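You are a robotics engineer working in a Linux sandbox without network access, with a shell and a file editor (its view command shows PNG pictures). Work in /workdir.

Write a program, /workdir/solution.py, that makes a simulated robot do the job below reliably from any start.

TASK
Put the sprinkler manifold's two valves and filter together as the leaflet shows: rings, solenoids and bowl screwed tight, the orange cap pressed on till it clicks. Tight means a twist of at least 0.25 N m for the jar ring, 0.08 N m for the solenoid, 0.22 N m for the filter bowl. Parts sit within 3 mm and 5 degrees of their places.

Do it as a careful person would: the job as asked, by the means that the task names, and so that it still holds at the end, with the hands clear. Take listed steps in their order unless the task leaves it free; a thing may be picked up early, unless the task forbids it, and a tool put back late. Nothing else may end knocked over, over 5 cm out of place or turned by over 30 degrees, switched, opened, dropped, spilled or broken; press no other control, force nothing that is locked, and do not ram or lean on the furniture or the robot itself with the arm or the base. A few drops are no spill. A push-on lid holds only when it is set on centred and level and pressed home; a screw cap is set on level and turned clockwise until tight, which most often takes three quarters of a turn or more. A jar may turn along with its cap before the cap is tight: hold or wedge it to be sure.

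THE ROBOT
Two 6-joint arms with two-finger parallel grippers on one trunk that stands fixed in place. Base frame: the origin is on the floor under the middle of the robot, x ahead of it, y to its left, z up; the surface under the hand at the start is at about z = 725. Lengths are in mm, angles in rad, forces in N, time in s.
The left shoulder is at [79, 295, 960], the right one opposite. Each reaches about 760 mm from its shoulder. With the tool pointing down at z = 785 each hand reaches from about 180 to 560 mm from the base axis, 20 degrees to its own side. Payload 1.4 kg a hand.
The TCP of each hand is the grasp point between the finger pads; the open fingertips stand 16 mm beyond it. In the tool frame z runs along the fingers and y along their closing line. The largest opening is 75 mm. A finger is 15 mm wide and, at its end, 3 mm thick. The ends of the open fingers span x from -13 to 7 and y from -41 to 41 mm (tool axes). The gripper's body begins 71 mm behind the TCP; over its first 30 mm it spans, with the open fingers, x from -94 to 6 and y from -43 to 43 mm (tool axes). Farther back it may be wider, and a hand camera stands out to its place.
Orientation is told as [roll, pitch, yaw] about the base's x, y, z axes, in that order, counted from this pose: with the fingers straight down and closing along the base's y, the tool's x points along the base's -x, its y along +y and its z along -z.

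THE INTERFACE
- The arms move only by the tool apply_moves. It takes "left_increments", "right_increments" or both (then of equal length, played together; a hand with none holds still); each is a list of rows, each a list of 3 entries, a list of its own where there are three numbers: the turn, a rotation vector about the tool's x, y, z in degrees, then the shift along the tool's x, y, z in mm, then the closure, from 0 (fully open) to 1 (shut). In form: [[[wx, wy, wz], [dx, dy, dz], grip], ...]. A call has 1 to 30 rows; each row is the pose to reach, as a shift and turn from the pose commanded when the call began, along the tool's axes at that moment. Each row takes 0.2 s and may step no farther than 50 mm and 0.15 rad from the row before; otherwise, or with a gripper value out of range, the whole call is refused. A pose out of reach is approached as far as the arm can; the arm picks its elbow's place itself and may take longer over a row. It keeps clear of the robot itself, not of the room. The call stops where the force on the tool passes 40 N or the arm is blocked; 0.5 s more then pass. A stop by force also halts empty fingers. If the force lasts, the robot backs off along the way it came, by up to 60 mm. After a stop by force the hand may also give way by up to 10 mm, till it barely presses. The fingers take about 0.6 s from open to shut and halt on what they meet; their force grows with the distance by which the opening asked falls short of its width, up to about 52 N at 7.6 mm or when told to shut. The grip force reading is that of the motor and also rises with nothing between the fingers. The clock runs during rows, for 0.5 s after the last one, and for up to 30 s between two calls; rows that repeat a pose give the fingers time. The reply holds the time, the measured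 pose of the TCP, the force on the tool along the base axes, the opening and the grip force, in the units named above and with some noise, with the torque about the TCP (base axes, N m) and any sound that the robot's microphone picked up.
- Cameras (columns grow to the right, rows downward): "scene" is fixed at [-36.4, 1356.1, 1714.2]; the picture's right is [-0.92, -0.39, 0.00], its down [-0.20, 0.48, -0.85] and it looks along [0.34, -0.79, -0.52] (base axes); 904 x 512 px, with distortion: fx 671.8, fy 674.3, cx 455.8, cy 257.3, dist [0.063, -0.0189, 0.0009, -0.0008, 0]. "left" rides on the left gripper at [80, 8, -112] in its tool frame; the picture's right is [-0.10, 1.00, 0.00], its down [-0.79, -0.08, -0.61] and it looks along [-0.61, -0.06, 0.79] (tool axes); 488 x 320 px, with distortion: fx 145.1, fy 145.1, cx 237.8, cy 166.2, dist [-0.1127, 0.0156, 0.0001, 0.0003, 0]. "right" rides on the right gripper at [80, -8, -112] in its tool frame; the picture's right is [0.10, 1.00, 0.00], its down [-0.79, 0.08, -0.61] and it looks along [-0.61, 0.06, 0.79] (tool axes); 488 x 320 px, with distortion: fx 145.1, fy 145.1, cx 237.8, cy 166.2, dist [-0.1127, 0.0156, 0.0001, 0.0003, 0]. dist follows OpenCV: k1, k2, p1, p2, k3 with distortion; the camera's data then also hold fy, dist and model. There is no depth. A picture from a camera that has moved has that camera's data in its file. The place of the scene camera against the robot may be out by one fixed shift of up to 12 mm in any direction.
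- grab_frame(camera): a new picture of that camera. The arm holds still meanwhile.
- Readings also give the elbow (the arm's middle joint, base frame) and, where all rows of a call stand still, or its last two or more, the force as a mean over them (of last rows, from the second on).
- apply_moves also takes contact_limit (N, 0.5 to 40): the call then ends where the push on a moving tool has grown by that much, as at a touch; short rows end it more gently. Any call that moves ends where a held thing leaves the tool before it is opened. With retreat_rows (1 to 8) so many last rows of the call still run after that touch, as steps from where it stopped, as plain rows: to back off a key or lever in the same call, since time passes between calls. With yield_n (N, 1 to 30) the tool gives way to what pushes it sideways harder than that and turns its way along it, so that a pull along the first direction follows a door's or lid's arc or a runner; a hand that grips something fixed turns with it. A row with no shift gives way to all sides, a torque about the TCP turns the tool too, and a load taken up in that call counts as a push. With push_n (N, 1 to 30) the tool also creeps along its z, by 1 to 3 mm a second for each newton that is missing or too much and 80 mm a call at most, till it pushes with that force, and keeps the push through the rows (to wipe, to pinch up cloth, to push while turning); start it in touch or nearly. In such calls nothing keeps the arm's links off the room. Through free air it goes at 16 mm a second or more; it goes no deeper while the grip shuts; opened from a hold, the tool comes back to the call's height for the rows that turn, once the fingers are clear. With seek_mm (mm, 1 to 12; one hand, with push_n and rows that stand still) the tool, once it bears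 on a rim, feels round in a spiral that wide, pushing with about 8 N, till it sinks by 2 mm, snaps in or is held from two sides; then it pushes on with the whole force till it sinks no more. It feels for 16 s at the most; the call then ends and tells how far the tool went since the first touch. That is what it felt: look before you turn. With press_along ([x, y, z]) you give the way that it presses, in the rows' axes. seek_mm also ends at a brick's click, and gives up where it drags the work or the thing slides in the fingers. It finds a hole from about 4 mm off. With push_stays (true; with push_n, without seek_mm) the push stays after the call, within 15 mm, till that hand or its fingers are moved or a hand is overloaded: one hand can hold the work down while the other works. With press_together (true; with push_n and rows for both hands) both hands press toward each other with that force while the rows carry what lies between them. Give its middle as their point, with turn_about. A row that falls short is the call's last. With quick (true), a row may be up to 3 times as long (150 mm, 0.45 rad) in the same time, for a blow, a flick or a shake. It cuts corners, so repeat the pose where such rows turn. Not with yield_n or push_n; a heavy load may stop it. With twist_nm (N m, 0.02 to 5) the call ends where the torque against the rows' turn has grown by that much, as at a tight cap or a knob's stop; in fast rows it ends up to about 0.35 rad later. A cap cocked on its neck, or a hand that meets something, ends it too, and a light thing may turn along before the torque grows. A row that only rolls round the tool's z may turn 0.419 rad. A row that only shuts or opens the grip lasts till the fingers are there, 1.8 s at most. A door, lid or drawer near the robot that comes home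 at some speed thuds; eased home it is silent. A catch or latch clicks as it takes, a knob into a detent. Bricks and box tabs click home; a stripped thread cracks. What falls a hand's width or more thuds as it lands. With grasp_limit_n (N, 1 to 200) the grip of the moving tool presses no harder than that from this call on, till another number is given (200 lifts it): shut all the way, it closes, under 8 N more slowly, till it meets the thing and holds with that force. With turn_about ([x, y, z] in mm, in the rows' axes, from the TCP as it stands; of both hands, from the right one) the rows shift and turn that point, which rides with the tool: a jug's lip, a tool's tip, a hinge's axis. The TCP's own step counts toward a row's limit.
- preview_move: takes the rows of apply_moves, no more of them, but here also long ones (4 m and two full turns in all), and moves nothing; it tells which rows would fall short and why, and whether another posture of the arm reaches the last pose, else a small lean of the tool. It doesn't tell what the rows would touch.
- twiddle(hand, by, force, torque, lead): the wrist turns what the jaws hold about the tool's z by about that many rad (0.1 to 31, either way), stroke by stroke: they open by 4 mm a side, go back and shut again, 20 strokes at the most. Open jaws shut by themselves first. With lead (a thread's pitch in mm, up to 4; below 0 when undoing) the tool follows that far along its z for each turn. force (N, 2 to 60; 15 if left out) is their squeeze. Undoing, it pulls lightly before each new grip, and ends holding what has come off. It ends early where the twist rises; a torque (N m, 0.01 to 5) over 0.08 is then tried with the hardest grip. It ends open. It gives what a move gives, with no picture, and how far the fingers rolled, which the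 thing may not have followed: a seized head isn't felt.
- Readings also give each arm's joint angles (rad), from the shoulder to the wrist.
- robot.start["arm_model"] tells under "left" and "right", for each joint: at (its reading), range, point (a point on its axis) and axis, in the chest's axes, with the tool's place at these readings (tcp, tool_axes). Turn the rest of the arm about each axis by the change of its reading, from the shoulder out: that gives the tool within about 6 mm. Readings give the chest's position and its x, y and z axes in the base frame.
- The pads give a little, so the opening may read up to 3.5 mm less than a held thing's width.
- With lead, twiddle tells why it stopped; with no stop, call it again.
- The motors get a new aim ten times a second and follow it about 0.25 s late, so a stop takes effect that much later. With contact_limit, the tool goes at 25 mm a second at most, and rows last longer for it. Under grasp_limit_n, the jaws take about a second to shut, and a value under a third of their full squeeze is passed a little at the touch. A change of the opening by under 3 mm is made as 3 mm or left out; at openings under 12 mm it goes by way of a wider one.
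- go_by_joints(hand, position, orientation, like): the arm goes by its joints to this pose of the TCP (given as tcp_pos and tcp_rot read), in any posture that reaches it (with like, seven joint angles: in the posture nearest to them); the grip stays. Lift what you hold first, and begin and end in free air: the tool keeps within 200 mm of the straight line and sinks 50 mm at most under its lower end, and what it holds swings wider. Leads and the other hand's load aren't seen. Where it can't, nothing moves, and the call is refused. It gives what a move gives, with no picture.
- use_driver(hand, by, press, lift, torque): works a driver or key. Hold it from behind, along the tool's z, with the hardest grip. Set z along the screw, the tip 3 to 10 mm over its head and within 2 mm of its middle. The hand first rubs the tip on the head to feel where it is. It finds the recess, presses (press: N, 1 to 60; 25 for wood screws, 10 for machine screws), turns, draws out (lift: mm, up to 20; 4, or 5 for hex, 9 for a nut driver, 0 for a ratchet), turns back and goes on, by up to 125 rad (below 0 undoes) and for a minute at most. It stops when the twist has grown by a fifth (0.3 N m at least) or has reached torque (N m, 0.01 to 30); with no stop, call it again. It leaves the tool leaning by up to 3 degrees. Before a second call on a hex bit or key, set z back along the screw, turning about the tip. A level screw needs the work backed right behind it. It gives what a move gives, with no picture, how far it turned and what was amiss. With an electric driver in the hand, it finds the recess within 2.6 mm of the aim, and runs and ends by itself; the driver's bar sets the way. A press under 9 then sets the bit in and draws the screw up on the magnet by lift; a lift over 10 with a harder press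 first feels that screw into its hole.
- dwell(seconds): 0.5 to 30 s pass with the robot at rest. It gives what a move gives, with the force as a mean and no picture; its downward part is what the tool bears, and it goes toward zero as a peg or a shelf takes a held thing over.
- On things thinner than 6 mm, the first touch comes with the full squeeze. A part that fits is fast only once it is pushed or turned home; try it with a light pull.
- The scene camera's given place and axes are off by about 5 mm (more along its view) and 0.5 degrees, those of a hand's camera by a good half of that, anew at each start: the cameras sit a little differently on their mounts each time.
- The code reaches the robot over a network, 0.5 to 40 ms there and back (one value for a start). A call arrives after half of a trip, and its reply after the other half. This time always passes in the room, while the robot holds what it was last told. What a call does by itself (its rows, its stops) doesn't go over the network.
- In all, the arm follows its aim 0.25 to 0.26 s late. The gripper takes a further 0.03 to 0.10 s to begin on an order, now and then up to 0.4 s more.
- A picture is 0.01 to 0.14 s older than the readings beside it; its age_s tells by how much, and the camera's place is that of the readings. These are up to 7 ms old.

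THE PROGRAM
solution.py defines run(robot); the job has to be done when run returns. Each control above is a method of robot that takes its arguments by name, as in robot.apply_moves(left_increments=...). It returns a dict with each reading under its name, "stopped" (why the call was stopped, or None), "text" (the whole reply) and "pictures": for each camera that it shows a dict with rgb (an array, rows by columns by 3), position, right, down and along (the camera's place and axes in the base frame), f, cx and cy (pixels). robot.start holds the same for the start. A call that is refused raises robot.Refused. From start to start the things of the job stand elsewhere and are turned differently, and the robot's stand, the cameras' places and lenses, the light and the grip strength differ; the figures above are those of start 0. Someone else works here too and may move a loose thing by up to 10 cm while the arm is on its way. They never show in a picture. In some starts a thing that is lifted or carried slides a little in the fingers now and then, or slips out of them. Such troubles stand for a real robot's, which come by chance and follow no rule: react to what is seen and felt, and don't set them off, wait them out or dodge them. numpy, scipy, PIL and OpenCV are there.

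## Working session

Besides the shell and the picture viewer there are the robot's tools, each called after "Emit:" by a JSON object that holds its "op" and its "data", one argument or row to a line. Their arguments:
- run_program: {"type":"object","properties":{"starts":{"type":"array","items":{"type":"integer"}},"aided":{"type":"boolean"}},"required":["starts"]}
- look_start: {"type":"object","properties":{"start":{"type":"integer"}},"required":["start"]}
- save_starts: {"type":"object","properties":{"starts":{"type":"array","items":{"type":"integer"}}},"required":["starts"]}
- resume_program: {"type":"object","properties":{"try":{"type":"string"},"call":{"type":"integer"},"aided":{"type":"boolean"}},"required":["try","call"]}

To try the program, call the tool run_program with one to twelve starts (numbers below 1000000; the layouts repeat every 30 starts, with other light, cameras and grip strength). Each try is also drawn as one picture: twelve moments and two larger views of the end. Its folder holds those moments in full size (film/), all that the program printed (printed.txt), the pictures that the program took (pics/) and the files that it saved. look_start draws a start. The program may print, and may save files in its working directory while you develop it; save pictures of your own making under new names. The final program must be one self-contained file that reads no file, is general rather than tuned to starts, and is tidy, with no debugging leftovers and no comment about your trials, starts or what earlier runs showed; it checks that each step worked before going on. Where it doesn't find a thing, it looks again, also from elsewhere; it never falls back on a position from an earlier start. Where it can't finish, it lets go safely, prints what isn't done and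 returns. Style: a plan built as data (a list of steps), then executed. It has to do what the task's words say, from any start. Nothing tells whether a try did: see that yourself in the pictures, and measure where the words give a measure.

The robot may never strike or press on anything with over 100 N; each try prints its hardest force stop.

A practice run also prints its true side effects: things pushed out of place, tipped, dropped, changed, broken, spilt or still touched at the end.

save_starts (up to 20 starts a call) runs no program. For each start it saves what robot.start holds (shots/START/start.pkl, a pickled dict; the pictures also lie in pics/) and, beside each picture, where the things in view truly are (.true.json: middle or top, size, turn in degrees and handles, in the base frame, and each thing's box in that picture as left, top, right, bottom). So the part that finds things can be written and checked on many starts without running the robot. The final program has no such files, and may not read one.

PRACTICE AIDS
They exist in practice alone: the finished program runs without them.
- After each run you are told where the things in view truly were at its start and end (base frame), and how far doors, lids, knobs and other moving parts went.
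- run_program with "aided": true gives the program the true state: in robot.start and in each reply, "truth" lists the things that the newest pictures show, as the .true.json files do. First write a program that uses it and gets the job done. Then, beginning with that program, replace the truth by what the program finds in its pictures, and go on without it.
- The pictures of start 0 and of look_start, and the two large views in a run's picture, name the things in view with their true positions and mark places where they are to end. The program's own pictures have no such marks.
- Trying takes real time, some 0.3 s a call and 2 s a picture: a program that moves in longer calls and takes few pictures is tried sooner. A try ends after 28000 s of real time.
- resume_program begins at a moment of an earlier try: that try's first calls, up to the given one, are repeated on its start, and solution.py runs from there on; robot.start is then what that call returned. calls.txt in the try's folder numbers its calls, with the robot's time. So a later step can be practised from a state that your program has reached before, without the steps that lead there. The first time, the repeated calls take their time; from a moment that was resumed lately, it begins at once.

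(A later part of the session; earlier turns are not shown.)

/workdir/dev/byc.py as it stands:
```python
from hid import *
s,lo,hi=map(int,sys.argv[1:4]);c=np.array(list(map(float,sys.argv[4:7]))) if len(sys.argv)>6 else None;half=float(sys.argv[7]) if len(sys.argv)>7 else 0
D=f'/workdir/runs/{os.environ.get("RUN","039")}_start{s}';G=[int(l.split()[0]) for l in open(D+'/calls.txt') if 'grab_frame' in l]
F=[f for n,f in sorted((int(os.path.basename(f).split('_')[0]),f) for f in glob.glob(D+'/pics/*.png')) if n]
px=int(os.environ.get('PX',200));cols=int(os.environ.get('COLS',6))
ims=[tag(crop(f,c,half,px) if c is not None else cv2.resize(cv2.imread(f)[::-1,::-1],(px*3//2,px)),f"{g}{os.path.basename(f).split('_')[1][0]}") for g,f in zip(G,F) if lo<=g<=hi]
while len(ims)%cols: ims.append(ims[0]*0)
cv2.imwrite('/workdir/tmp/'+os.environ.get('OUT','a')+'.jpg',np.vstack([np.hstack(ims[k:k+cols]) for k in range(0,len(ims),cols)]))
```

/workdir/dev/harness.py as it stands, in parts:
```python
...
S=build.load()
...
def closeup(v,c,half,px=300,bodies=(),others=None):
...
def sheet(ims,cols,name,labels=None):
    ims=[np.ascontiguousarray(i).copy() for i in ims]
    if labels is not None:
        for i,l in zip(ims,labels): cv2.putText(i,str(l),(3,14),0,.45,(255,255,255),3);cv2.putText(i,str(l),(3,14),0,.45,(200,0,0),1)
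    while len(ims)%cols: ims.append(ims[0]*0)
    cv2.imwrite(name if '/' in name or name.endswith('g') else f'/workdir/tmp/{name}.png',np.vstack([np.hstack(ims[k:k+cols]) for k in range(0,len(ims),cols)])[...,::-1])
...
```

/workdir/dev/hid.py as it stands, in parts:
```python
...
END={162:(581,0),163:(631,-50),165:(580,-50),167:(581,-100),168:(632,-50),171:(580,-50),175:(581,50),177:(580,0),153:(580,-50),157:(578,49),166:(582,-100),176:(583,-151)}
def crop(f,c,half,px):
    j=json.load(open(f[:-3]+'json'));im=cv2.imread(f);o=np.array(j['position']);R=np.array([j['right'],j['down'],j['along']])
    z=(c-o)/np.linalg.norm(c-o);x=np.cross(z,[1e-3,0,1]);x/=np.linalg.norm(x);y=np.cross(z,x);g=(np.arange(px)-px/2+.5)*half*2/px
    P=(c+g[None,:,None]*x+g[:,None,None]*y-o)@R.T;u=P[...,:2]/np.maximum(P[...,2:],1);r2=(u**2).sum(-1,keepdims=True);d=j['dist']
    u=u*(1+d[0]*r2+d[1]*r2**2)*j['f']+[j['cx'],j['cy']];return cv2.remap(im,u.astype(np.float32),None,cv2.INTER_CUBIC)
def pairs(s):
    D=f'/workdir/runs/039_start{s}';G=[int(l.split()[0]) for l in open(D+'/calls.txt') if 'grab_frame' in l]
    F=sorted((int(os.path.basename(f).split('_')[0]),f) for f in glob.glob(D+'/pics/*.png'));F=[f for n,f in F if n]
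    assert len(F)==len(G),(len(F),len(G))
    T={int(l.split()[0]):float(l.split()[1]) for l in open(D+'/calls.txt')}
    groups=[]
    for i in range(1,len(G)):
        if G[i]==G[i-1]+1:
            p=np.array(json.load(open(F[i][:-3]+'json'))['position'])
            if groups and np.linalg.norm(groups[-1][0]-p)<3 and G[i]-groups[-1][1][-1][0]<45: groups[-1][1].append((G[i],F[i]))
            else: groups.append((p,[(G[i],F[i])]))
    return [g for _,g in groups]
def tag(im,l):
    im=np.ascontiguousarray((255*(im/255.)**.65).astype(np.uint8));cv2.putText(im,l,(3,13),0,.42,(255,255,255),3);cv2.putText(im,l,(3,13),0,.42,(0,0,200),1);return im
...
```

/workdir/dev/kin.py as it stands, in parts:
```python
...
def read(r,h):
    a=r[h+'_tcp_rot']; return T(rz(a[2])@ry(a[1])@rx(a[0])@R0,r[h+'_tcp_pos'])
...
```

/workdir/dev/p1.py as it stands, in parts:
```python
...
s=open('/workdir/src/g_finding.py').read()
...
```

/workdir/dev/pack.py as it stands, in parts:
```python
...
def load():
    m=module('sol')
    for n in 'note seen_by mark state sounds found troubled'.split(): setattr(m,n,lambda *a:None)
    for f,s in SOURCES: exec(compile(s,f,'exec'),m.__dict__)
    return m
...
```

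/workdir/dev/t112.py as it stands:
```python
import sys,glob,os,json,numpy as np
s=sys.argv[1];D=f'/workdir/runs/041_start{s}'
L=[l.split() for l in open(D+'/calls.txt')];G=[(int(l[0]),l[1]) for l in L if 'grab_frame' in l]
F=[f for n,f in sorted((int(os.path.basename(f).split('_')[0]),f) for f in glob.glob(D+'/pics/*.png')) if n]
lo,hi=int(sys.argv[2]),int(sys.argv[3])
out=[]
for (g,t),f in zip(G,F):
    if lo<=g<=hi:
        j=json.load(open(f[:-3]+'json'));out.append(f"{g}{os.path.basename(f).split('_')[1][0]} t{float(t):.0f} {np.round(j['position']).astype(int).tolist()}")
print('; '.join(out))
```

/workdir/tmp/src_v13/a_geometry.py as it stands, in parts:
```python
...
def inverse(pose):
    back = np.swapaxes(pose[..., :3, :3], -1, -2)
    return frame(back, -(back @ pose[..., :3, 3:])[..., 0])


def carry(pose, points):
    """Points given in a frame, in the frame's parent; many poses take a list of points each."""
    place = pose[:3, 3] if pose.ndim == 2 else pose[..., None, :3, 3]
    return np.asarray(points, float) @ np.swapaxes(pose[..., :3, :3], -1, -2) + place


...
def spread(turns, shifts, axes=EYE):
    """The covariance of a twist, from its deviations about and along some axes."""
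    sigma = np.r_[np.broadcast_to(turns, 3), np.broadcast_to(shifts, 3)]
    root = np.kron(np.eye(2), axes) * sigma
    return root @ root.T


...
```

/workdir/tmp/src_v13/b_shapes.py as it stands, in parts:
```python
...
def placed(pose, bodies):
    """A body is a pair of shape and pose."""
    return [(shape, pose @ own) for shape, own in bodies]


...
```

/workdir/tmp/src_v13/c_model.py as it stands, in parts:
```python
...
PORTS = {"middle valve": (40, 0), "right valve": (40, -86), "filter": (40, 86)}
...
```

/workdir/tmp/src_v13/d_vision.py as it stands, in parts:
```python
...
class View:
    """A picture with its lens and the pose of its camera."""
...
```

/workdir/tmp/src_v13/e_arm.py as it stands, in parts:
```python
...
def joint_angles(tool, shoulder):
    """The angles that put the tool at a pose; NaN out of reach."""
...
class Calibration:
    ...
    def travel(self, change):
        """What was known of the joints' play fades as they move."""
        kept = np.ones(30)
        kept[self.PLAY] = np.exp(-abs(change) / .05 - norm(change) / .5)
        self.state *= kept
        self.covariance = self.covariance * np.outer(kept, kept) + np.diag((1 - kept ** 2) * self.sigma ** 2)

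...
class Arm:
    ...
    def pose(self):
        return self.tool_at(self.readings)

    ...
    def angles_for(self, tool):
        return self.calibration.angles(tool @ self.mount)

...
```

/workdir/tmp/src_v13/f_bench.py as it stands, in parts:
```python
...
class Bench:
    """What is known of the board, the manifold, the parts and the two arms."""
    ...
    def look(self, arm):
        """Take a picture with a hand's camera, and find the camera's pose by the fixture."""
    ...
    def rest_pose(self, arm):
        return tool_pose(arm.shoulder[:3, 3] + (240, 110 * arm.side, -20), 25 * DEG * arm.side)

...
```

View /workdir/tmp/a.jpg

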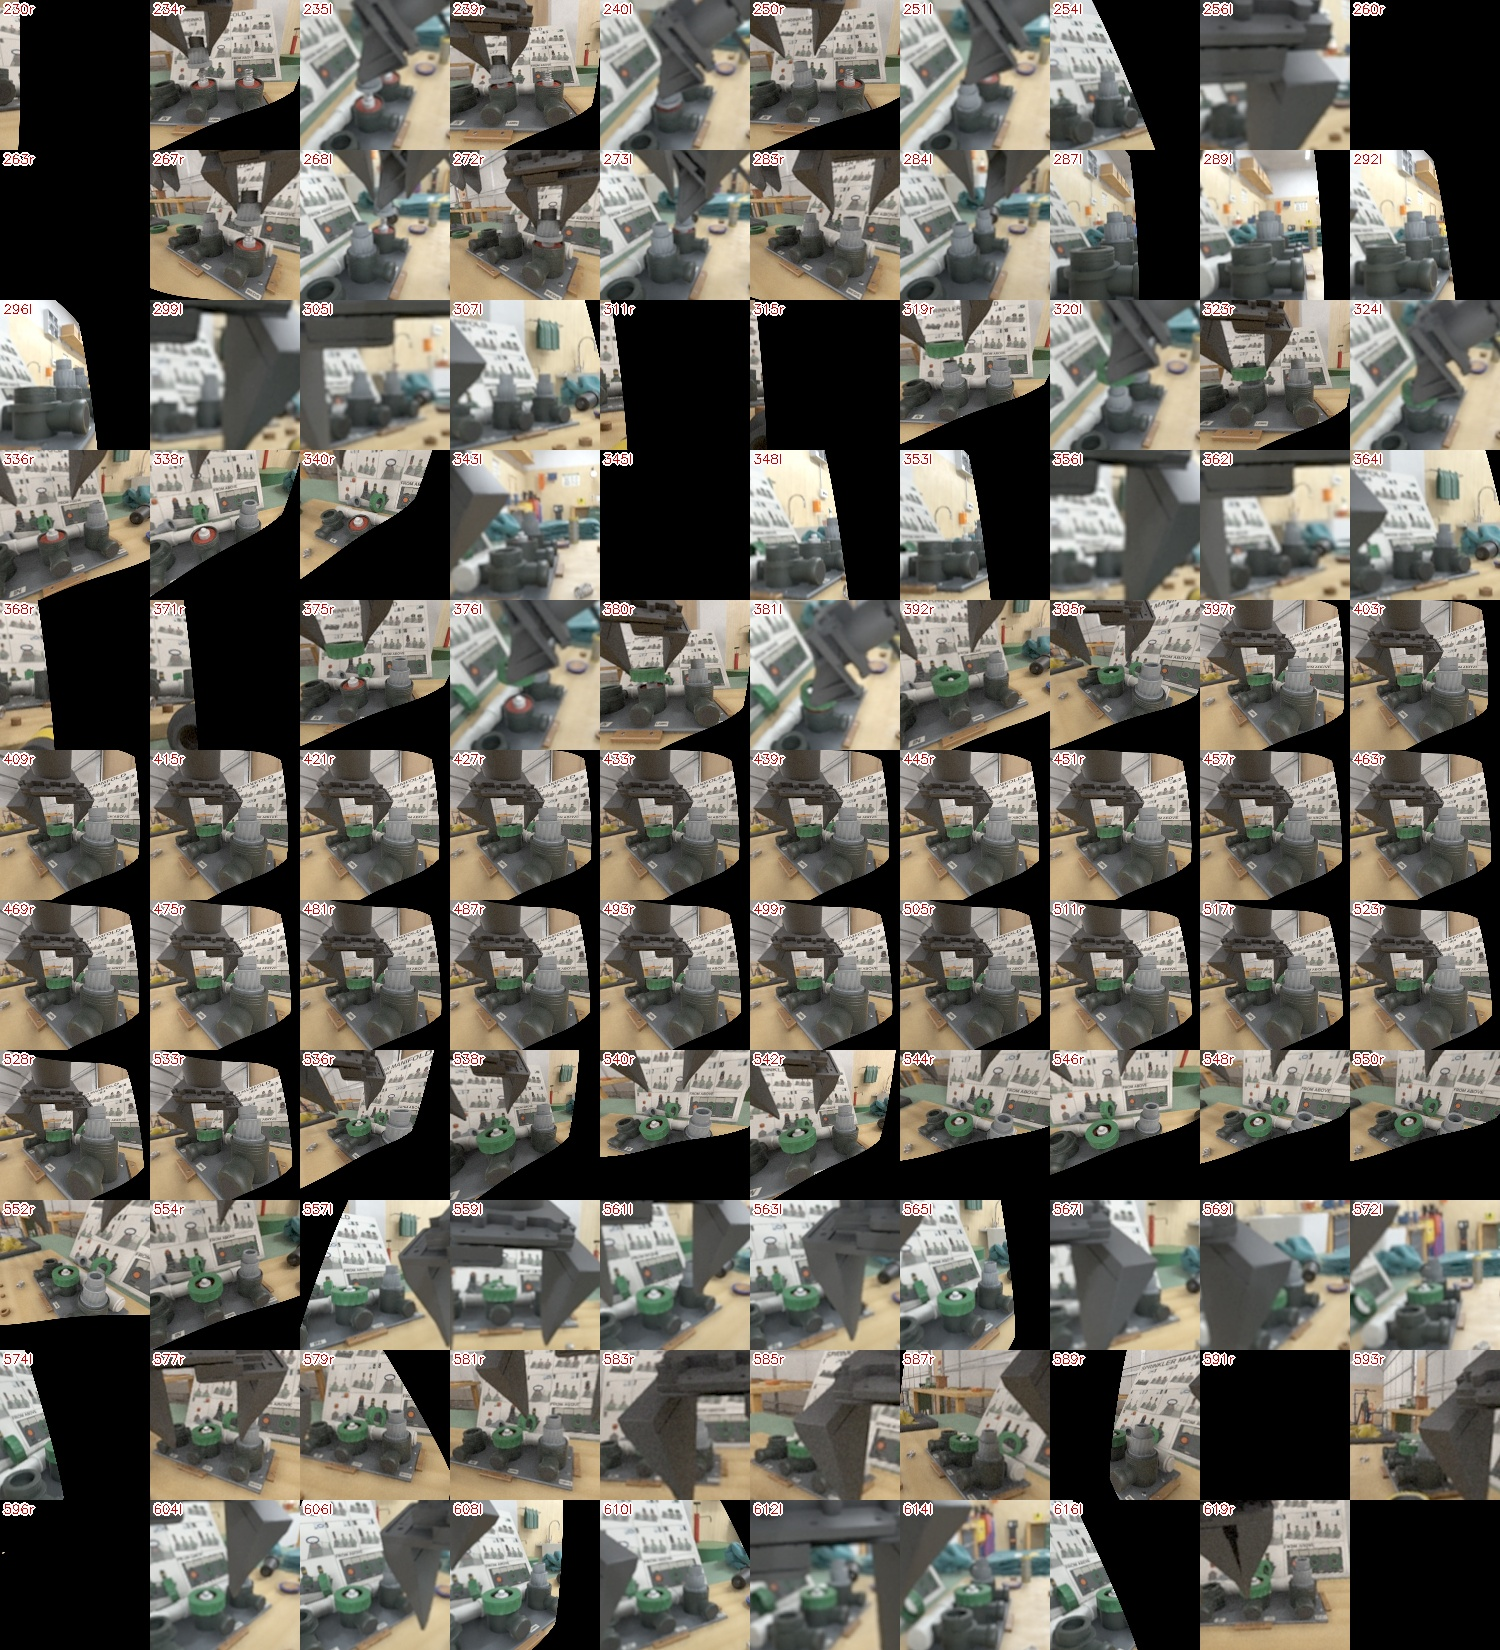

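```bash
cd /workdir/dev; sed -n '319,337p;375,393p' ../runs/041_start194/calls.txt | tr '\n' ';'; echo; python t112.py 180 800 1377 | cut -c1-6000; RUN=041 PX=150 COLS=10 python byc.py 180 900 1150 632 134 785 55; RUN=041 PX=330 COLS=4 OUT=b python byc.py 194 319 340 640 -50 815 75
```

```text
319 532.8 s grab_frame;320 532.9 s grab_frame;321 534.1 s apply_moves;322 535.9 s apply_moves;323 535.9 s grab_frame;324 536.0 s grab_frame;325 537.2 s apply_moves;326 539.2 s apply_moves;327 541.1 s apply_moves;328 543.9 s apply_moves;329 545.4 s apply_moves;330 546.1 s apply_moves;331 550.1 s apply_moves;332 551.4 s apply_moves;333 552.1 s apply_moves;334 553.0 s apply_moves;335 555.2 s apply_moves;336 555.2 s grab_frame;337 557.1 s apply_moves;375 618.7 s grab_frame;376 618.8 s grab_frame;377 620.0 s apply_moves;378 621.9 s apply_moves;379 623.6 s apply_moves;380 623.6 s grab_frame;381 623.7 s grab_frame;382 625.0 s apply_moves;383 626.9 s apply_moves;384 629.7 s apply_moves;385 631.0 s apply_moves;386 631.7 s apply_moves;387 635.6 s apply_moves;388 637.1 s apply_moves;389 637.8 s apply_moves;390 638.5 s apply_moves;391 640.6 s apply_moves;392 640.7 s grab_frame;393 643.1 s apply_moves;
802r t1326 [610, -174, 801]; 807r t1330 [609, -174, 800]; 812r t1335 [607, -173, 800]; 815r t1340 [563, -137, 903]; 817r t1342 [517, -60, 901]; 819r t1346 [499, -141, 844]; 821r t1349 [519, -227, 838]; 824r t1353 [500, -250, 857]; 838r t1383 [518, -227, 839]; 840r t1386 [500, -142, 841]; 844l t1398 [434, -128, 796]; 849l t1406 [438, -139, 772]; 853l t1417 [502, 155, 855]; 854r t1417 [526, -125, 983]; 857l t1420 [496, 154, 826]; 858r t1420 [526, -125, 983]; 861l t1423 [495, 152, 822]; 862r t1423 [526, -125, 983]; 864l t1424 [494, 150, 822]; 865r t1425 [526, -125, 983]; 871l t1431 [487, 148, 840];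 872r t1431 [526, -125, 983]; 876l t1438 [507, 168, 902]; 878l t1440 [512, 167, 881]; 900l t1466 [554, 214, 845]; 902l t1469 [540, 108, 866]; 906l t1475 [495, 171, 863]; 910l t1481 [508, 177, 842]; 914l t1486 [559, 204, 848]; 916l t1489 [516, 104, 861]; 919l t1494 [550, 236, 884]; 923l t1500 [560, 238, 863]; 928l t1506 [556, 208, 849]; 930l t1509 [530, 106, 840]; 933l t1513 [492, 198, 821]; 938l t1521 [506, 204, 802]; 942l t1526 [561, 202, 847]; 944l t1529 [517, 102, 862]; 947l t1536 [612, 266, 885]; 952l t1543 [622, 262, 858]; 956l t1554 [492, 107, 842]; 957r t1554 [507, -163, 889]; 962l t1560 [496, 107, 840]; 963r t1560 [507, -163, 889]; 968l t1568 [494, 109, 828]; 969r t1568 [507, -163, 889]; 974l t1573 [487, 109, 847]; 975r t1573 [507, -163, 888]; 979l t1580 [501, 96, 883]; 981l t1582 [509, 99, 865]; 1002l t1607 [536, 105, 856]; 1004l t1609 [538, 158, 866]; 1007l t1614 [512, 176, 889]; 1011l t1620 [523, 181, 867]; 1015l t1629 [496, 108, 845]; 1016r t1629 [507, -163, 889]; 1019l t1632 [496, 106, 842]; 1020r t1632 [507, -163, 889]; 1025l t1639 [495, 107, 831]; 1026r t1639 [507, -163, 889]; 1028l t1640 [492, 113, 806]; 1029r t1641 [507, -163, 889]; 1034l t1646 [486, 111, 817]; 1035r t1646 [508, -163, 889]; 1039l t1654 [511, 186, 895]; 1041l t1656 [517, 188, 875]; 1064l t1684 [538, 161, 865]; 1066l t1686 [534, 107, 857]; 1069l t1692 [559, 231, 901]; 1073l t1698 [569, 233, 871]; 1077l t1708 [494, 108, 841]; 1078r t1708 [505, -163, 889]; 1083l t1714 [494, 108, 825]; 1084r t1714 [505, -163, 889]; 1090l t1723 [493, 110, 814]; 1091r t1723 [505, -163, 888]; 1096l t1728 [486, 111, 832]; 1097r t1729 [506, -163, 888]; 1101l t1736 [507, 71, 873]; 1103l t1737 [510, 74, 854]; 1126l t1767 [536, 108, 857]; 1128l t1769 [538, 160, 866]; 1131l t1774 [497, 132, 867]; 1136l t1782 [502, 141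, 844]; 1141l t1790 [490, 113, 815]; 1142r t1790 [507, -165, 889]; 1147l t1796 [490, 110, 814]; 1148r t1796 [507, -165, 890]; 1154l t1805 [490, 111, 805]; 1155r t1805 [508, -165, 889]; 1157l t1807 [490, 115, 792]; 1158r t1807 [508, -165, 889]; 1164l t1813 [484, 110, 817]; 1165r t1813 [508, -165, 889]; 1169l t1820 [509, 70, 872]; 1171l t1822 [512, 76, 853]; 1193l t1850 [537, 106, 858]; 1195l t1853 [576, 232, 844]; 1198l t1858 [517, 191, 888]; 1203l t1866 [523, 194, 862]; 1207l t1874 [490, 109, 827]; 1208r t1874 [505, -170, 889]; 1213l t1880 [491, 107, 828]; 1214r t1880 [505, -170, 889]; 1220l t1890 [490, 109, 819]; 1221r t1890 [506, -170, 889]; 1223l t1891 [491, 109, 821]; 1224r t1891 [506, -170, 889]; 1230l t1897 [483, 111, 836]; 1231r t1897 [506, -170, 889]; 1235l t1904 [507, 71, 872]; 1237l t1906 [512, 72, 855]; 1260l t1936 [536, 106, 858]; 1262l t1939 [571, 230, 849]; 1265l t1946 [495, 99, 866]; 1270l t1954 [501, 106, 841]; 1274l t1961 [494, 111, 841]; 1275r t1961 [508, -167, 889]; 1280l t1967 [496, 110, 839]; 1281r t1968 [508, -167, 889]; 1287l t1977 [493, 116, 801]; 1288r t1977 [508, -167, 889]; 1290l t1978 [493, 116, 795]; 1291r t1979 [508, -167, 889]; 1297l t1985 [479, 113, 810]; 1298r t1985 [508, -167, 888]; 1301l t1992 [544, 82, 864]; 1303l t1995 [553, 208, 870]; 1306l t2001 [479, 90, 811]; 1310l t2006 [490, 84, 785]; 1314l t2014 [501, 110, 867]; 1315r t2014 [524, -129, 986]; 1320l t2021 [501, 115, 866]; 1321r t2021 [524, -129, 986]; 1327l t2030 [503, 112, 862]; 1328r t2030 [524, -129, 985]; 1330l t2031 [503, 111, 861]; 1331r t2031 [524, -129, 985]; 1337l t2038 [495, 106, 901]; 1338r t2038 [524, -129, 985]; 1342l t2045 [499, 120, 889]; 1344l t2046 [504, 122, 870]; 1366l t2074 [538, 109, 863]; 1368l t2076 [536, 157, 872]; 1371l t2081 [498, 127, 882]
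```

View /workdir/tmp/a.jpg

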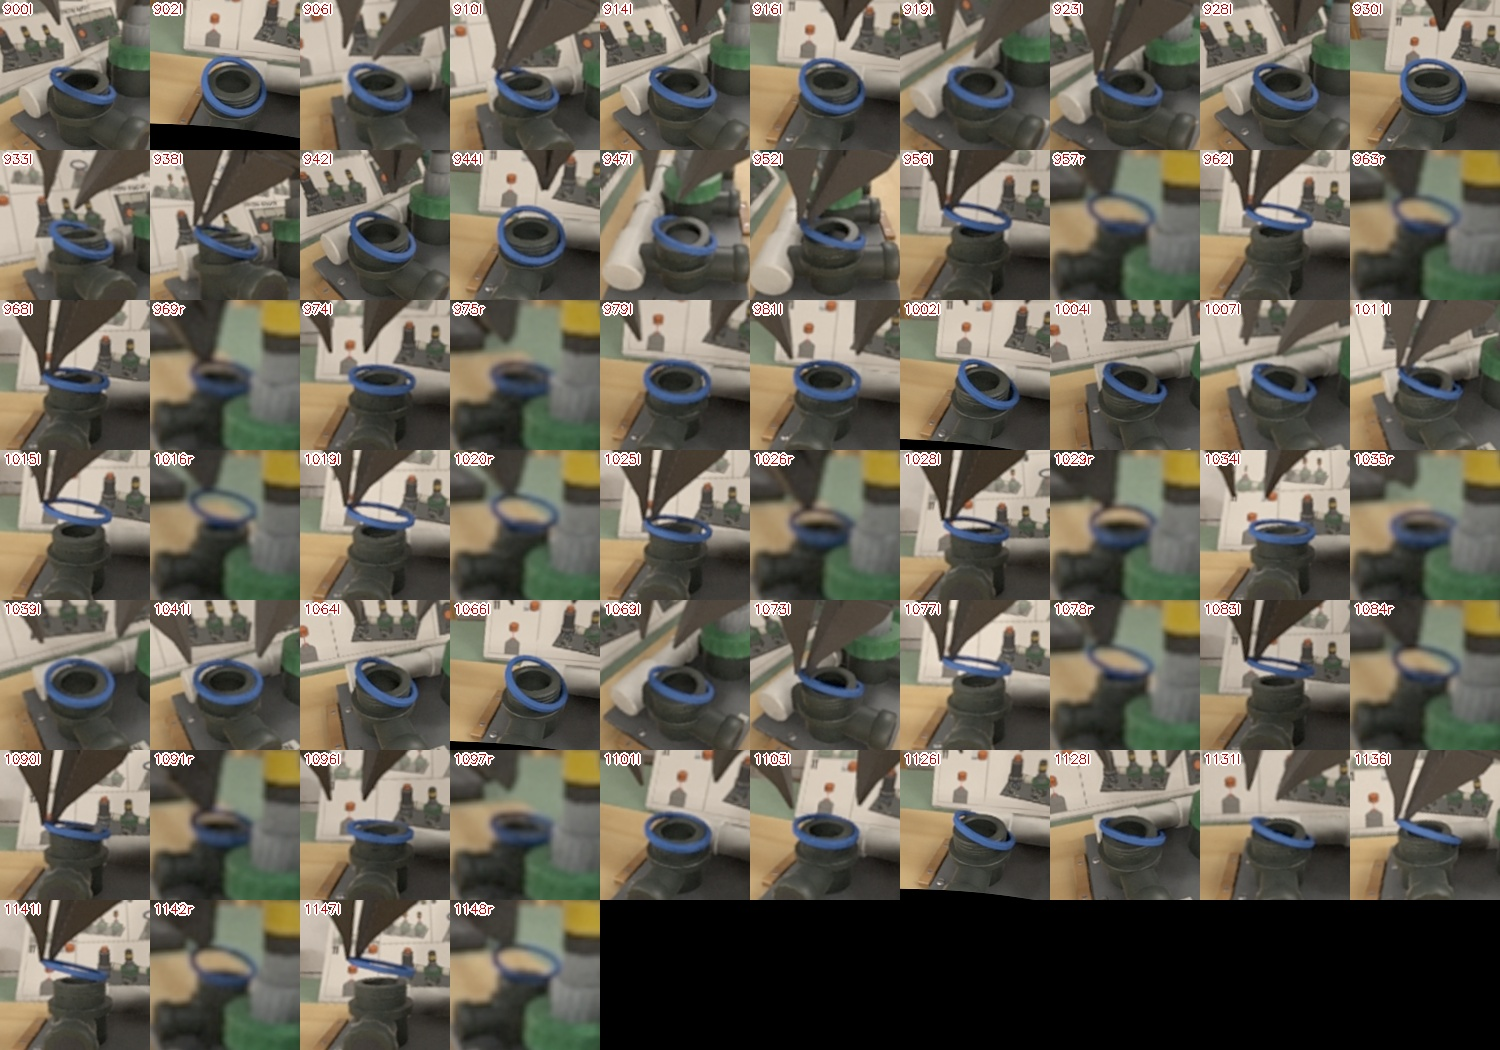

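View /workdir/tmp/b.jpg

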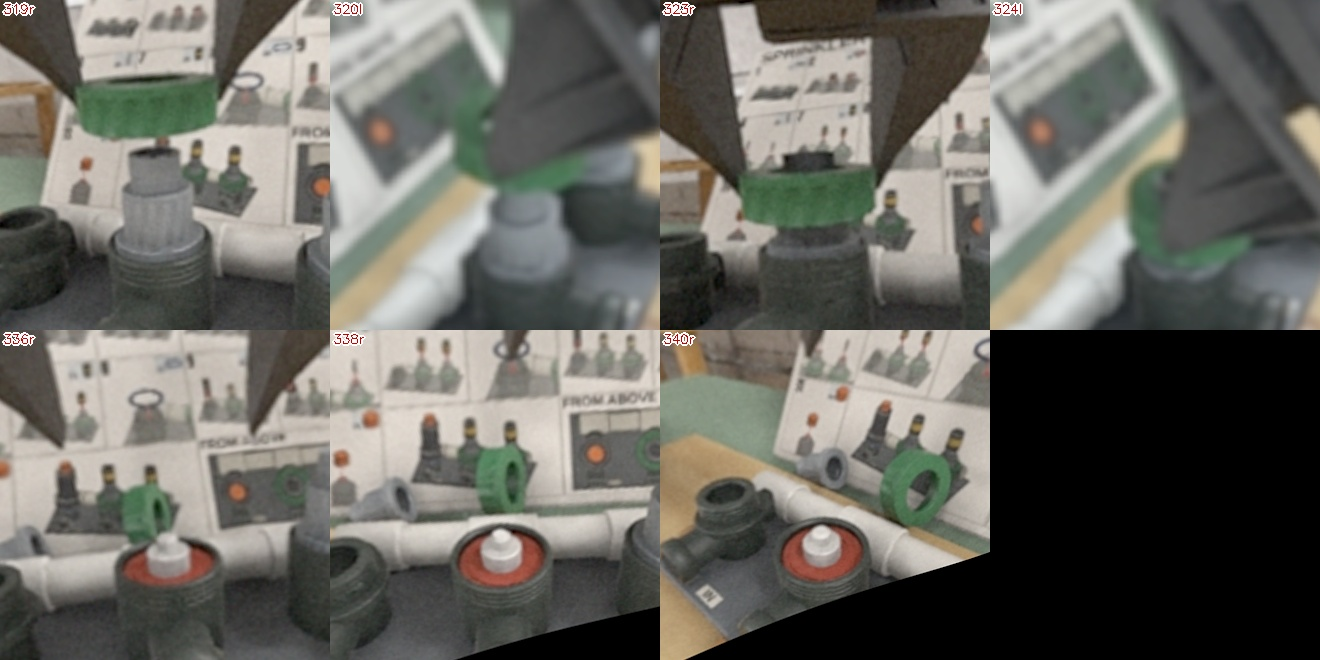

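```bash
cd /workdir/dev; sed -i "s/^END=.*/END={181:(631,-101),182:(580,-99),184:(581,-100),185:(632,49),188:(632,49),190:(580,-1),200:(578,50),202:(580,50),203:(585,-100),208:(581,-50)}/; s/039_start/041_start/" hid.py; python hid.py | cut -c1-260
```

```text
181 16 [(49, 3), (84, 3), (117, 3), (150, 4), (188, 3), (221, 3), (256, 2), (401, 2), (520, 3), (559, 3), (618, 2), (733, 3), (866, 5), (964, 3), (1023, 2), (1157, 3)]
182 17 [(49, 3), (103, 3), (135, 3), (168, 3), (201, 3), (235, 3), (269, 2), (434, 2), (542, 2), (634, 3), (673, 3), (710, 2), (817, 3), (944, 4), (1038, 3), (1075, 2), (1199, 3)]
184 15 [(48, 3), (83, 3), (115, 3), (177, 3), (210, 3), (241, 3), (371, 2), (478, 3), (514, 3), (552, 2), (655, 2), (781, 5), (850, 3), (907, 2), (1027, 3)]
185 16 [(48, 3), (81, 3), (114, 3), (148, 4), (183, 5), (236, 3), (266, 2), (391, 2), (525, 3), (564, 3), (599, 2), (713, 2), (863, 4), (953, 6), (1036, 2), (1160, 3)]
188 16 [(48, 5), (90, 3), (122, 5), (165, 3), (199, 3), (234, 3), (268, 2), (424, 2), (552, 3), (594, 3), (653, 7), (801, 3), (959, 5), (1028, 4), (1078, 2), (1204, 3)]
190 16 [(50, 3), (86, 3), (117, 3), (152, 3), (185, 3), (220, 3), (251, 2), (384, 2), (494, 3), (532, 3), (572, 4), (699, 2), (818, 5), (888, 3), (941, 2), (1077, 3)]
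200 19 [(48, 3), (90, 3), (122, 3), (292, 3), (324, 3), (355, 3), (385, 2), (501, 2), (620, 2), (716, 3), (756, 3), (797, 2), (908, 3), (1045, 5), (1125, 1), (1146, 5), (1215, 4), (1277, 2), (1392, 3)]
202 17 [(49, 3), (83, 3), (113, 3), (145, 3), (179, 3), (211, 3), (244, 2), (368, 2), (491, 3), (529, 3), (570, 2), (702, 2), (822, 5), (861, 4), (926, 3), (984, 2), (1107, 3)]
203 16 [(50, 3), (84, 7), (156, 3), (192, 3), (225, 3), (258, 3), (292, 2), (445, 2), (554, 3), (590, 3), (629, 2), (760, 2), (881, 4), (977, 3), (1037, 2), (1203, 3)]
208 16 [(54, 3), (90, 3), (125, 3), (182, 3), (216, 3), (251, 3), (279, 2), (426, 2), (540, 3), (577, 3), (616, 3), (726, 3), (858, 5), (930, 3), (990, 2), (1111, 3)]
```

```bash
cd /workdir/dev; cat > t113.py <<'EOF'
from harness import *
import glob
D='/workdir/runs/041_start180';G=[int(l.split()[0]) for l in open(D+'/calls.txt') if 'grab_frame' in l]
F=dict(zip(G,[f for n,f in sorted((int(os.path.basename(f).split('_')[0]),f) for f in glob.glob(D+'/pics/*.png')) if n]))
def pic(f): return dict(json.load(open(f[:-3]+'json')),rgb=cv2.imread(f)[...,::-1].copy())
class Fake:
    start=pickle.load(open('/workdir/shots/0/start.pkl','rb'))
    def grab_frame(s,camera): return {'pictures':{camera:s.p}}
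R=Fake();b=S.Bench(R);b.surveyed=True
park=[a.angles_for(b.rest_pose(a)) for a in b.arms]
def at(n):
    f=F[n];k=int('right' in f);arm=b.arms[k];R.p=pic(f);T=S.View(R.p).pose@S.inverse(arm.mount);a=S.joint_angles(T,arm.shoulder)
    b.arms[1-k].readings=park[1-k];arm.calibration.travel(a-arm.readings);arm.readings=a;v=b.look(arm);return v
for n in G[:14]: at(n)
M0=b.manifold;import copy;cal=[copy.deepcopy(a.calibration) for a in b.arms]
pairs=[(a,c) for a,c in zip(G,G[1:]) if c==a+2 and a>40]
ims=[]
for n in [g for g in G if g in (815,817,838,840,900,902,914,916,1002,1004,1366,1368)]+[p[0] for p in pairs if 250<p[0]<800][::2]:
    for a,c in zip(b.arms,cal): a.calibration=copy.deepcopy(c)
    b.manifold,b.manifold_doubt=M0,S.spread((1e-5,1e-5,.02),(3,3,1e-3))
    v=at(n)
    ims.append((n,closeup(v,S.carry(b.manifold,(0,100,15)),75,300,S.placed(b.manifold,S.MANIFOLD)[:1]+S.placed(b.board,S.BOARD))))
ims.sort(key=lambda x:x[0]);sheet([i for n,i in ims],6,'/workdir/tmp/a.jpg',[n for n,i in ims])
EOF
timeout 200 python t113.py; grep -n "BOARD =" -B3 -A22 ../src/c_model.py
```

```text
(no output)
```

View /workdir/tmp/a.jpg

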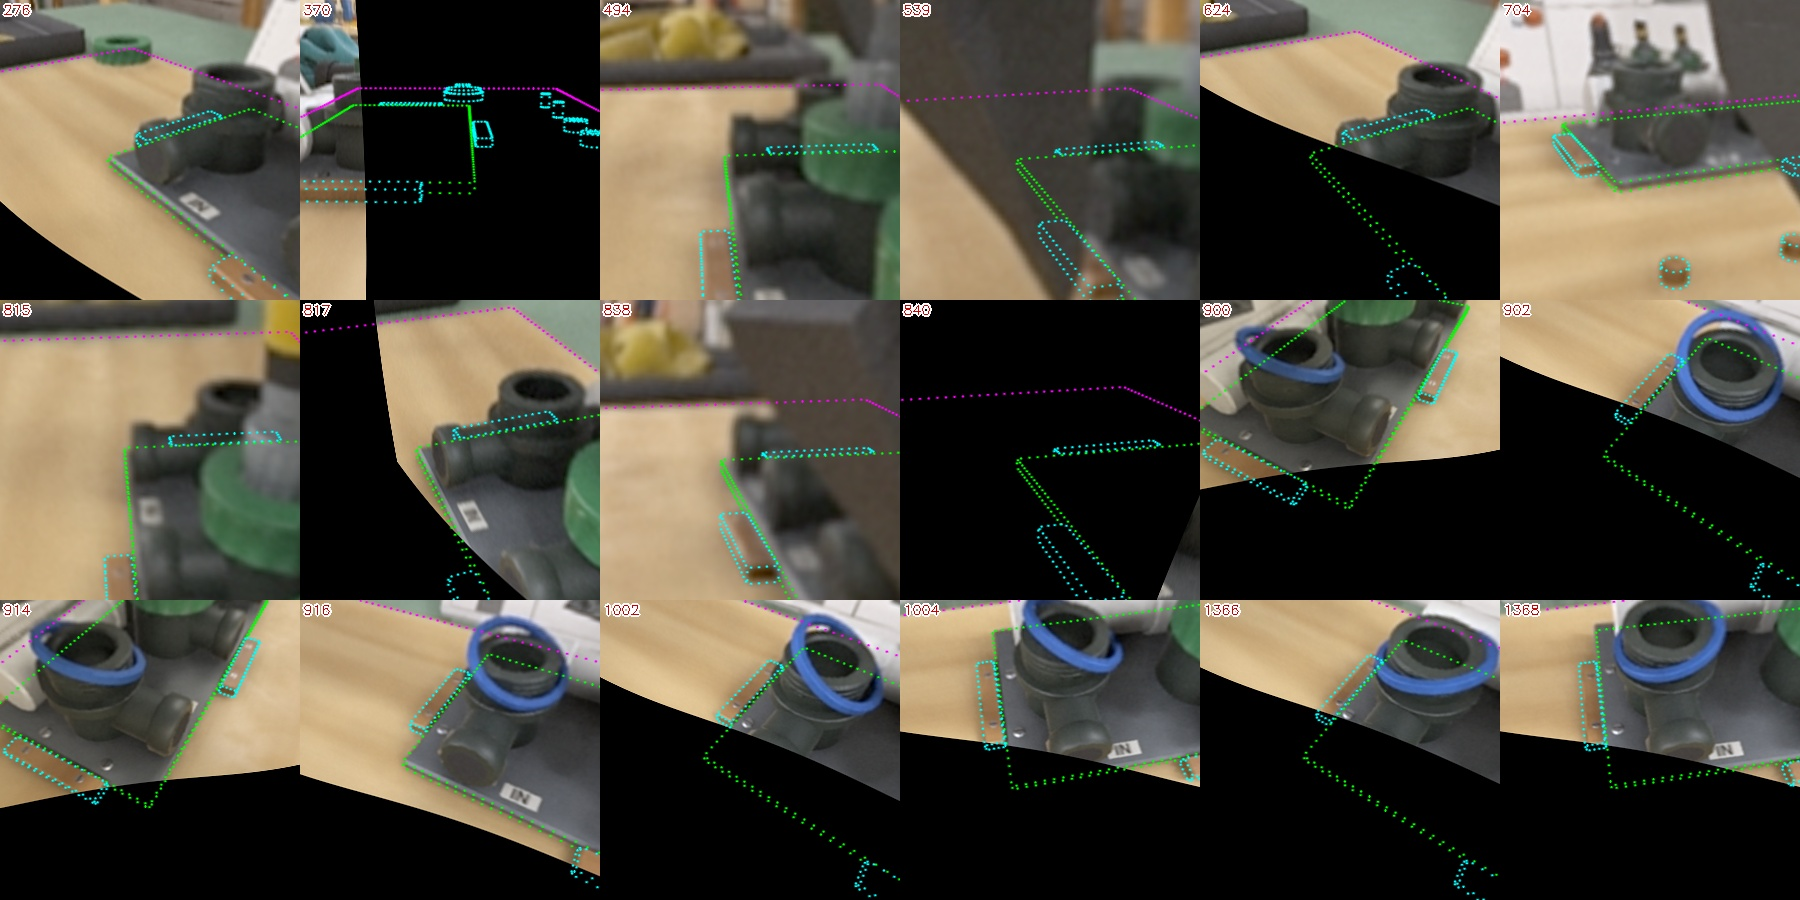

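```bash
cd /workdir/dev; python - <<'EOF'
s=open('t113.py').read();s=s[:s.index('pairs=')]
s+='''
for n in [g for g in G if 240<g<1377][::9]:
    for a,c in zip(b.arms,cal): a.calibration=copy.deepcopy(c)
    b.manifold,b.manifold_doubt=M0,S.spread((.02,.02,.02),(3,3,2))
    v=at(n);L=S.inverse(b.board)@b.manifold
    print(n,F[n][-8:-4],v.trusted,'ports z',np.round([S.carry(L,(*S.PORTS[p],0))[2] for p in ('right valve','middle valve','filter')],1),'tilt',np.round(np.degrees(L[:2,2]),1),'xy',np.round(L[:2,3],1),'sd z',np.round(np.sqrt(b.manifold_doubt[5,5]),1),flush=True)
'''
open('t114.py','w').write(s)
EOF
timeout 200 python t114.py; grep -n "BOARD\b" -A12 ../src/c_model.py | head -70; grep -n "MANIFOLD" -A10 ../src/c_model.py | head -40
```

```text
245 left True ports z [0.3 0.2 0.2] tilt [-0.9  0.1] xy [ 0.4 -0.8] sd z 0.6
290 left True ports z [1.  0.7 0.4] tilt [-1.1  0.2] xy [0.6 0.6] sd z 0.3
344 left True ports z [0.6 0.6 0.5] tilt [-0.8  0. ] xy [1.2 0.2] sd z 0.3
378 left True ports z [ 1.7  0.7 -0.3] tilt [-1.1  0.7] xy [1.1 1.7] sd z 1.7
422 ight True ports z [0.2 1.  1.9] tilt [ 0.3 -0.6] xy [0.  2.1] sd z 0.5
476 ight True ports z [0.4 1.4 2.3] tilt [ 0.  -0.6] xy [0.5 2.2] sd z 0.5
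508 left True ports z [ 0.1 -0.1 -0.3] tilt [0.1 0.1] xy [-1.2  0.9] sd z 0.5
544 ight True ports z [1.2 0.6 0.1] tilt [-0.2  0.4] xy [-0.7 -0. ] sd z 0.4
580 ight True ports z [-2.1 -1.   0.2] tilt [-0.2 -0.8] xy [ 0.7 -0.9] sd z 1.3
611 ight False ports z [0. 0. 0.] tilt [-0.  0.] xy [0.3 0.4] sd z 2.0
656 left False ports z [0. 0. 0.] tilt [-0.  0.] xy [0.3 0.4] sd z 2.0
701 ight True ports z [ 1.2  0.6 -0.1] tilt [-0.4  0.4] xy [ 0.5 -0. ] sd z 0.7
737 left True ports z [0.1 1.  1.9] tilt [-0.6 -0.6] xy [0.9 1.6] sd z 1.6
785 ight True ports z [0.9 0.7 0.6] tilt [0.6 0.1] xy [0.2 0.5] sd z 0.4
821 ight True ports z [0.3 0.8 1.2] tilt [-0.7 -0.3] xy [0.7 2.2] sd z 0.9
858 ight True ports z [-0.7 -0.8 -1. ] tilt [-0.1  0.1] xy [-0.5  3. ] sd z 1.2
900 left True ports z [0.2 0.3 0.4] tilt [ 0.4 -0.1] xy [-0.1  1. ] sd z 0.4
930 left True ports z [1.2 1.  0.7] tilt [-1.2  0.2] xy [0.7 0. ] sd z 0.8
962 left True ports z [-0.4 -0.4 -0.5] tilt [-0.3  0.1] xy [0.7 0.6] sd z 0.5
1004 left True ports z [ 0.8  0.3 -0.1] tilt [-0.2  0.3] xy [0.2 0.2] sd z 0.3
1028 left True ports z [1.3 0.7 0.2] tilt [-0.8  0.4] xy [0.8 0.6] sd z 0.6
1073 left True ports z [2.  1.1 0.2] tilt [0.1 0.6] xy [-0.3  0.5] sd z 0.7
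1101 left True ports z [0.9 0.8 0.6] tilt [-0.2  0.1] xy [-0.3 -0.5] sd z 0.8
1148 ight True ports z [ 0.3 -0.1 -0.5] tilt [0.1 0.3] xy [0.2 1.2] sd z 0.6
1193 left True ports z [0.6 0.8 1. ] tilt [-0.3 -0.1] xy [-0.5 -0.5] sd z 0.9
1221 ight True ports z [ 0.4 -0.1 -0.6] tilt [0.2 0.3] xy [-0.3  0.7] sd z 0.6
1265 left True ports z [1.2 1.9 2.5] tilt [ 0.2 -0.4] xy [0.3 1.3] sd z 0.5
1291 ight True ports z [1.  3.2 5.3] tilt [-0.  -1.5] xy [-0.2 -0.8] sd z 0.8
1320 left True ports z [1.9 3.  4.1] tilt [-0.4 -0.7] xy [-0.5  1.2] sd z 0.4
1344 left True ports z [1.7 2.8 3.8] tilt [-0.3 -0.7] xy [-0.3  1.3] sd z 0.5
54:BOARD, MANIFOLD = board_bodies(), manifold_bodies()
55-TABLE = [(Box((-350, 330), (-600, 600), (-60, -BOARD_THICK), CLOTH), frame())]
56-# Room that is left to the leaflet behind the board and to the tray and the cloths beside it.
57-SURROUNDINGS = [(Box((0, 30), (-245, 260), (0, 320)), frame(turn(Y, 15 * DEG), (148, 0, -12))),
58-                (Box((-165, 135), (365, 650), (-12, 20)), frame()),
59-                (Box((-175, 100), (378, 650), (-12, 40)), frame()),
60-                (Box((-200, 300), (-650, -385), (-12, 20)), frame()),
61-                (Box((-136, 108), (-590, -372), (-12, 50)), frame())]
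62-
63-
64-@dataclass(eq=False)
65-class Kind:
66-    """A kind of part. Its frame has the origin at its foot and z along its axis."""
54:BOARD, MANIFOLD = board_bodies(), manifold_bodies()
55-TABLE = [(Box((-350, 330), (-600, 600), (-60, -BOARD_THICK), CLOTH), frame())]
56-# Room that is left to the leaflet behind the board and to the tray and the cloths beside it.
57-SURROUNDINGS = [(Box((0, 30), (-245, 260), (0, 320)), frame(turn(Y, 15 * DEG), (148, 0, -12))),
58-                (Box((-165, 135), (365, 650), (-12, 20)), frame()),
59-                (Box((-175, 100), (378, 650), (-12, 40)), frame()),
60-                (Box((-200, 300), (-650, -385), (-12, 20)), frame()),
61-                (Box((-136, 108), (-590, -372), (-12, 50)), frame())]
62-
63-
64-@dataclass(eq=False)
```

```bash
cd /workdir/dev; cat > hid2.py <<'EOF'
from hid import *
rows=[]
for s,(x,y) in END.items():
    P=pairs(s);sol={182:(11,12),200:(11,12)}.get(s,(10,11))
    items=[('spring',P[4][0],0,800,48),('spring',P[5][0],-86,800,48),('plunger',P[sol[0]][0],0,835,48),('plunger',P[sol[1]][0],-86,835,48),('screen',P[-2][0],86,812,72)]
    if s==184: items[2:4]=[('plunger',P[9][0],0,835,48),('plunger',P[10][0],-86,835,48)];items[:2]=[('spring',P[3][0],0,800,48),('spring',P[4][0],-86,800,48)]
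    rows.append([tag(crop(f,np.array([x,y+dy,z]),h,160),f'{s} {name} {n}') for name,(n,f),dy,z,h in items])
cv2.imwrite('/workdir/tmp/b.jpg',np.hstack([np.vstack([np.hstack(r) for r in rows[k:k+5]]) for k in (0,5)]))
EOF
python hid2.py
```

```text
(no output)
```

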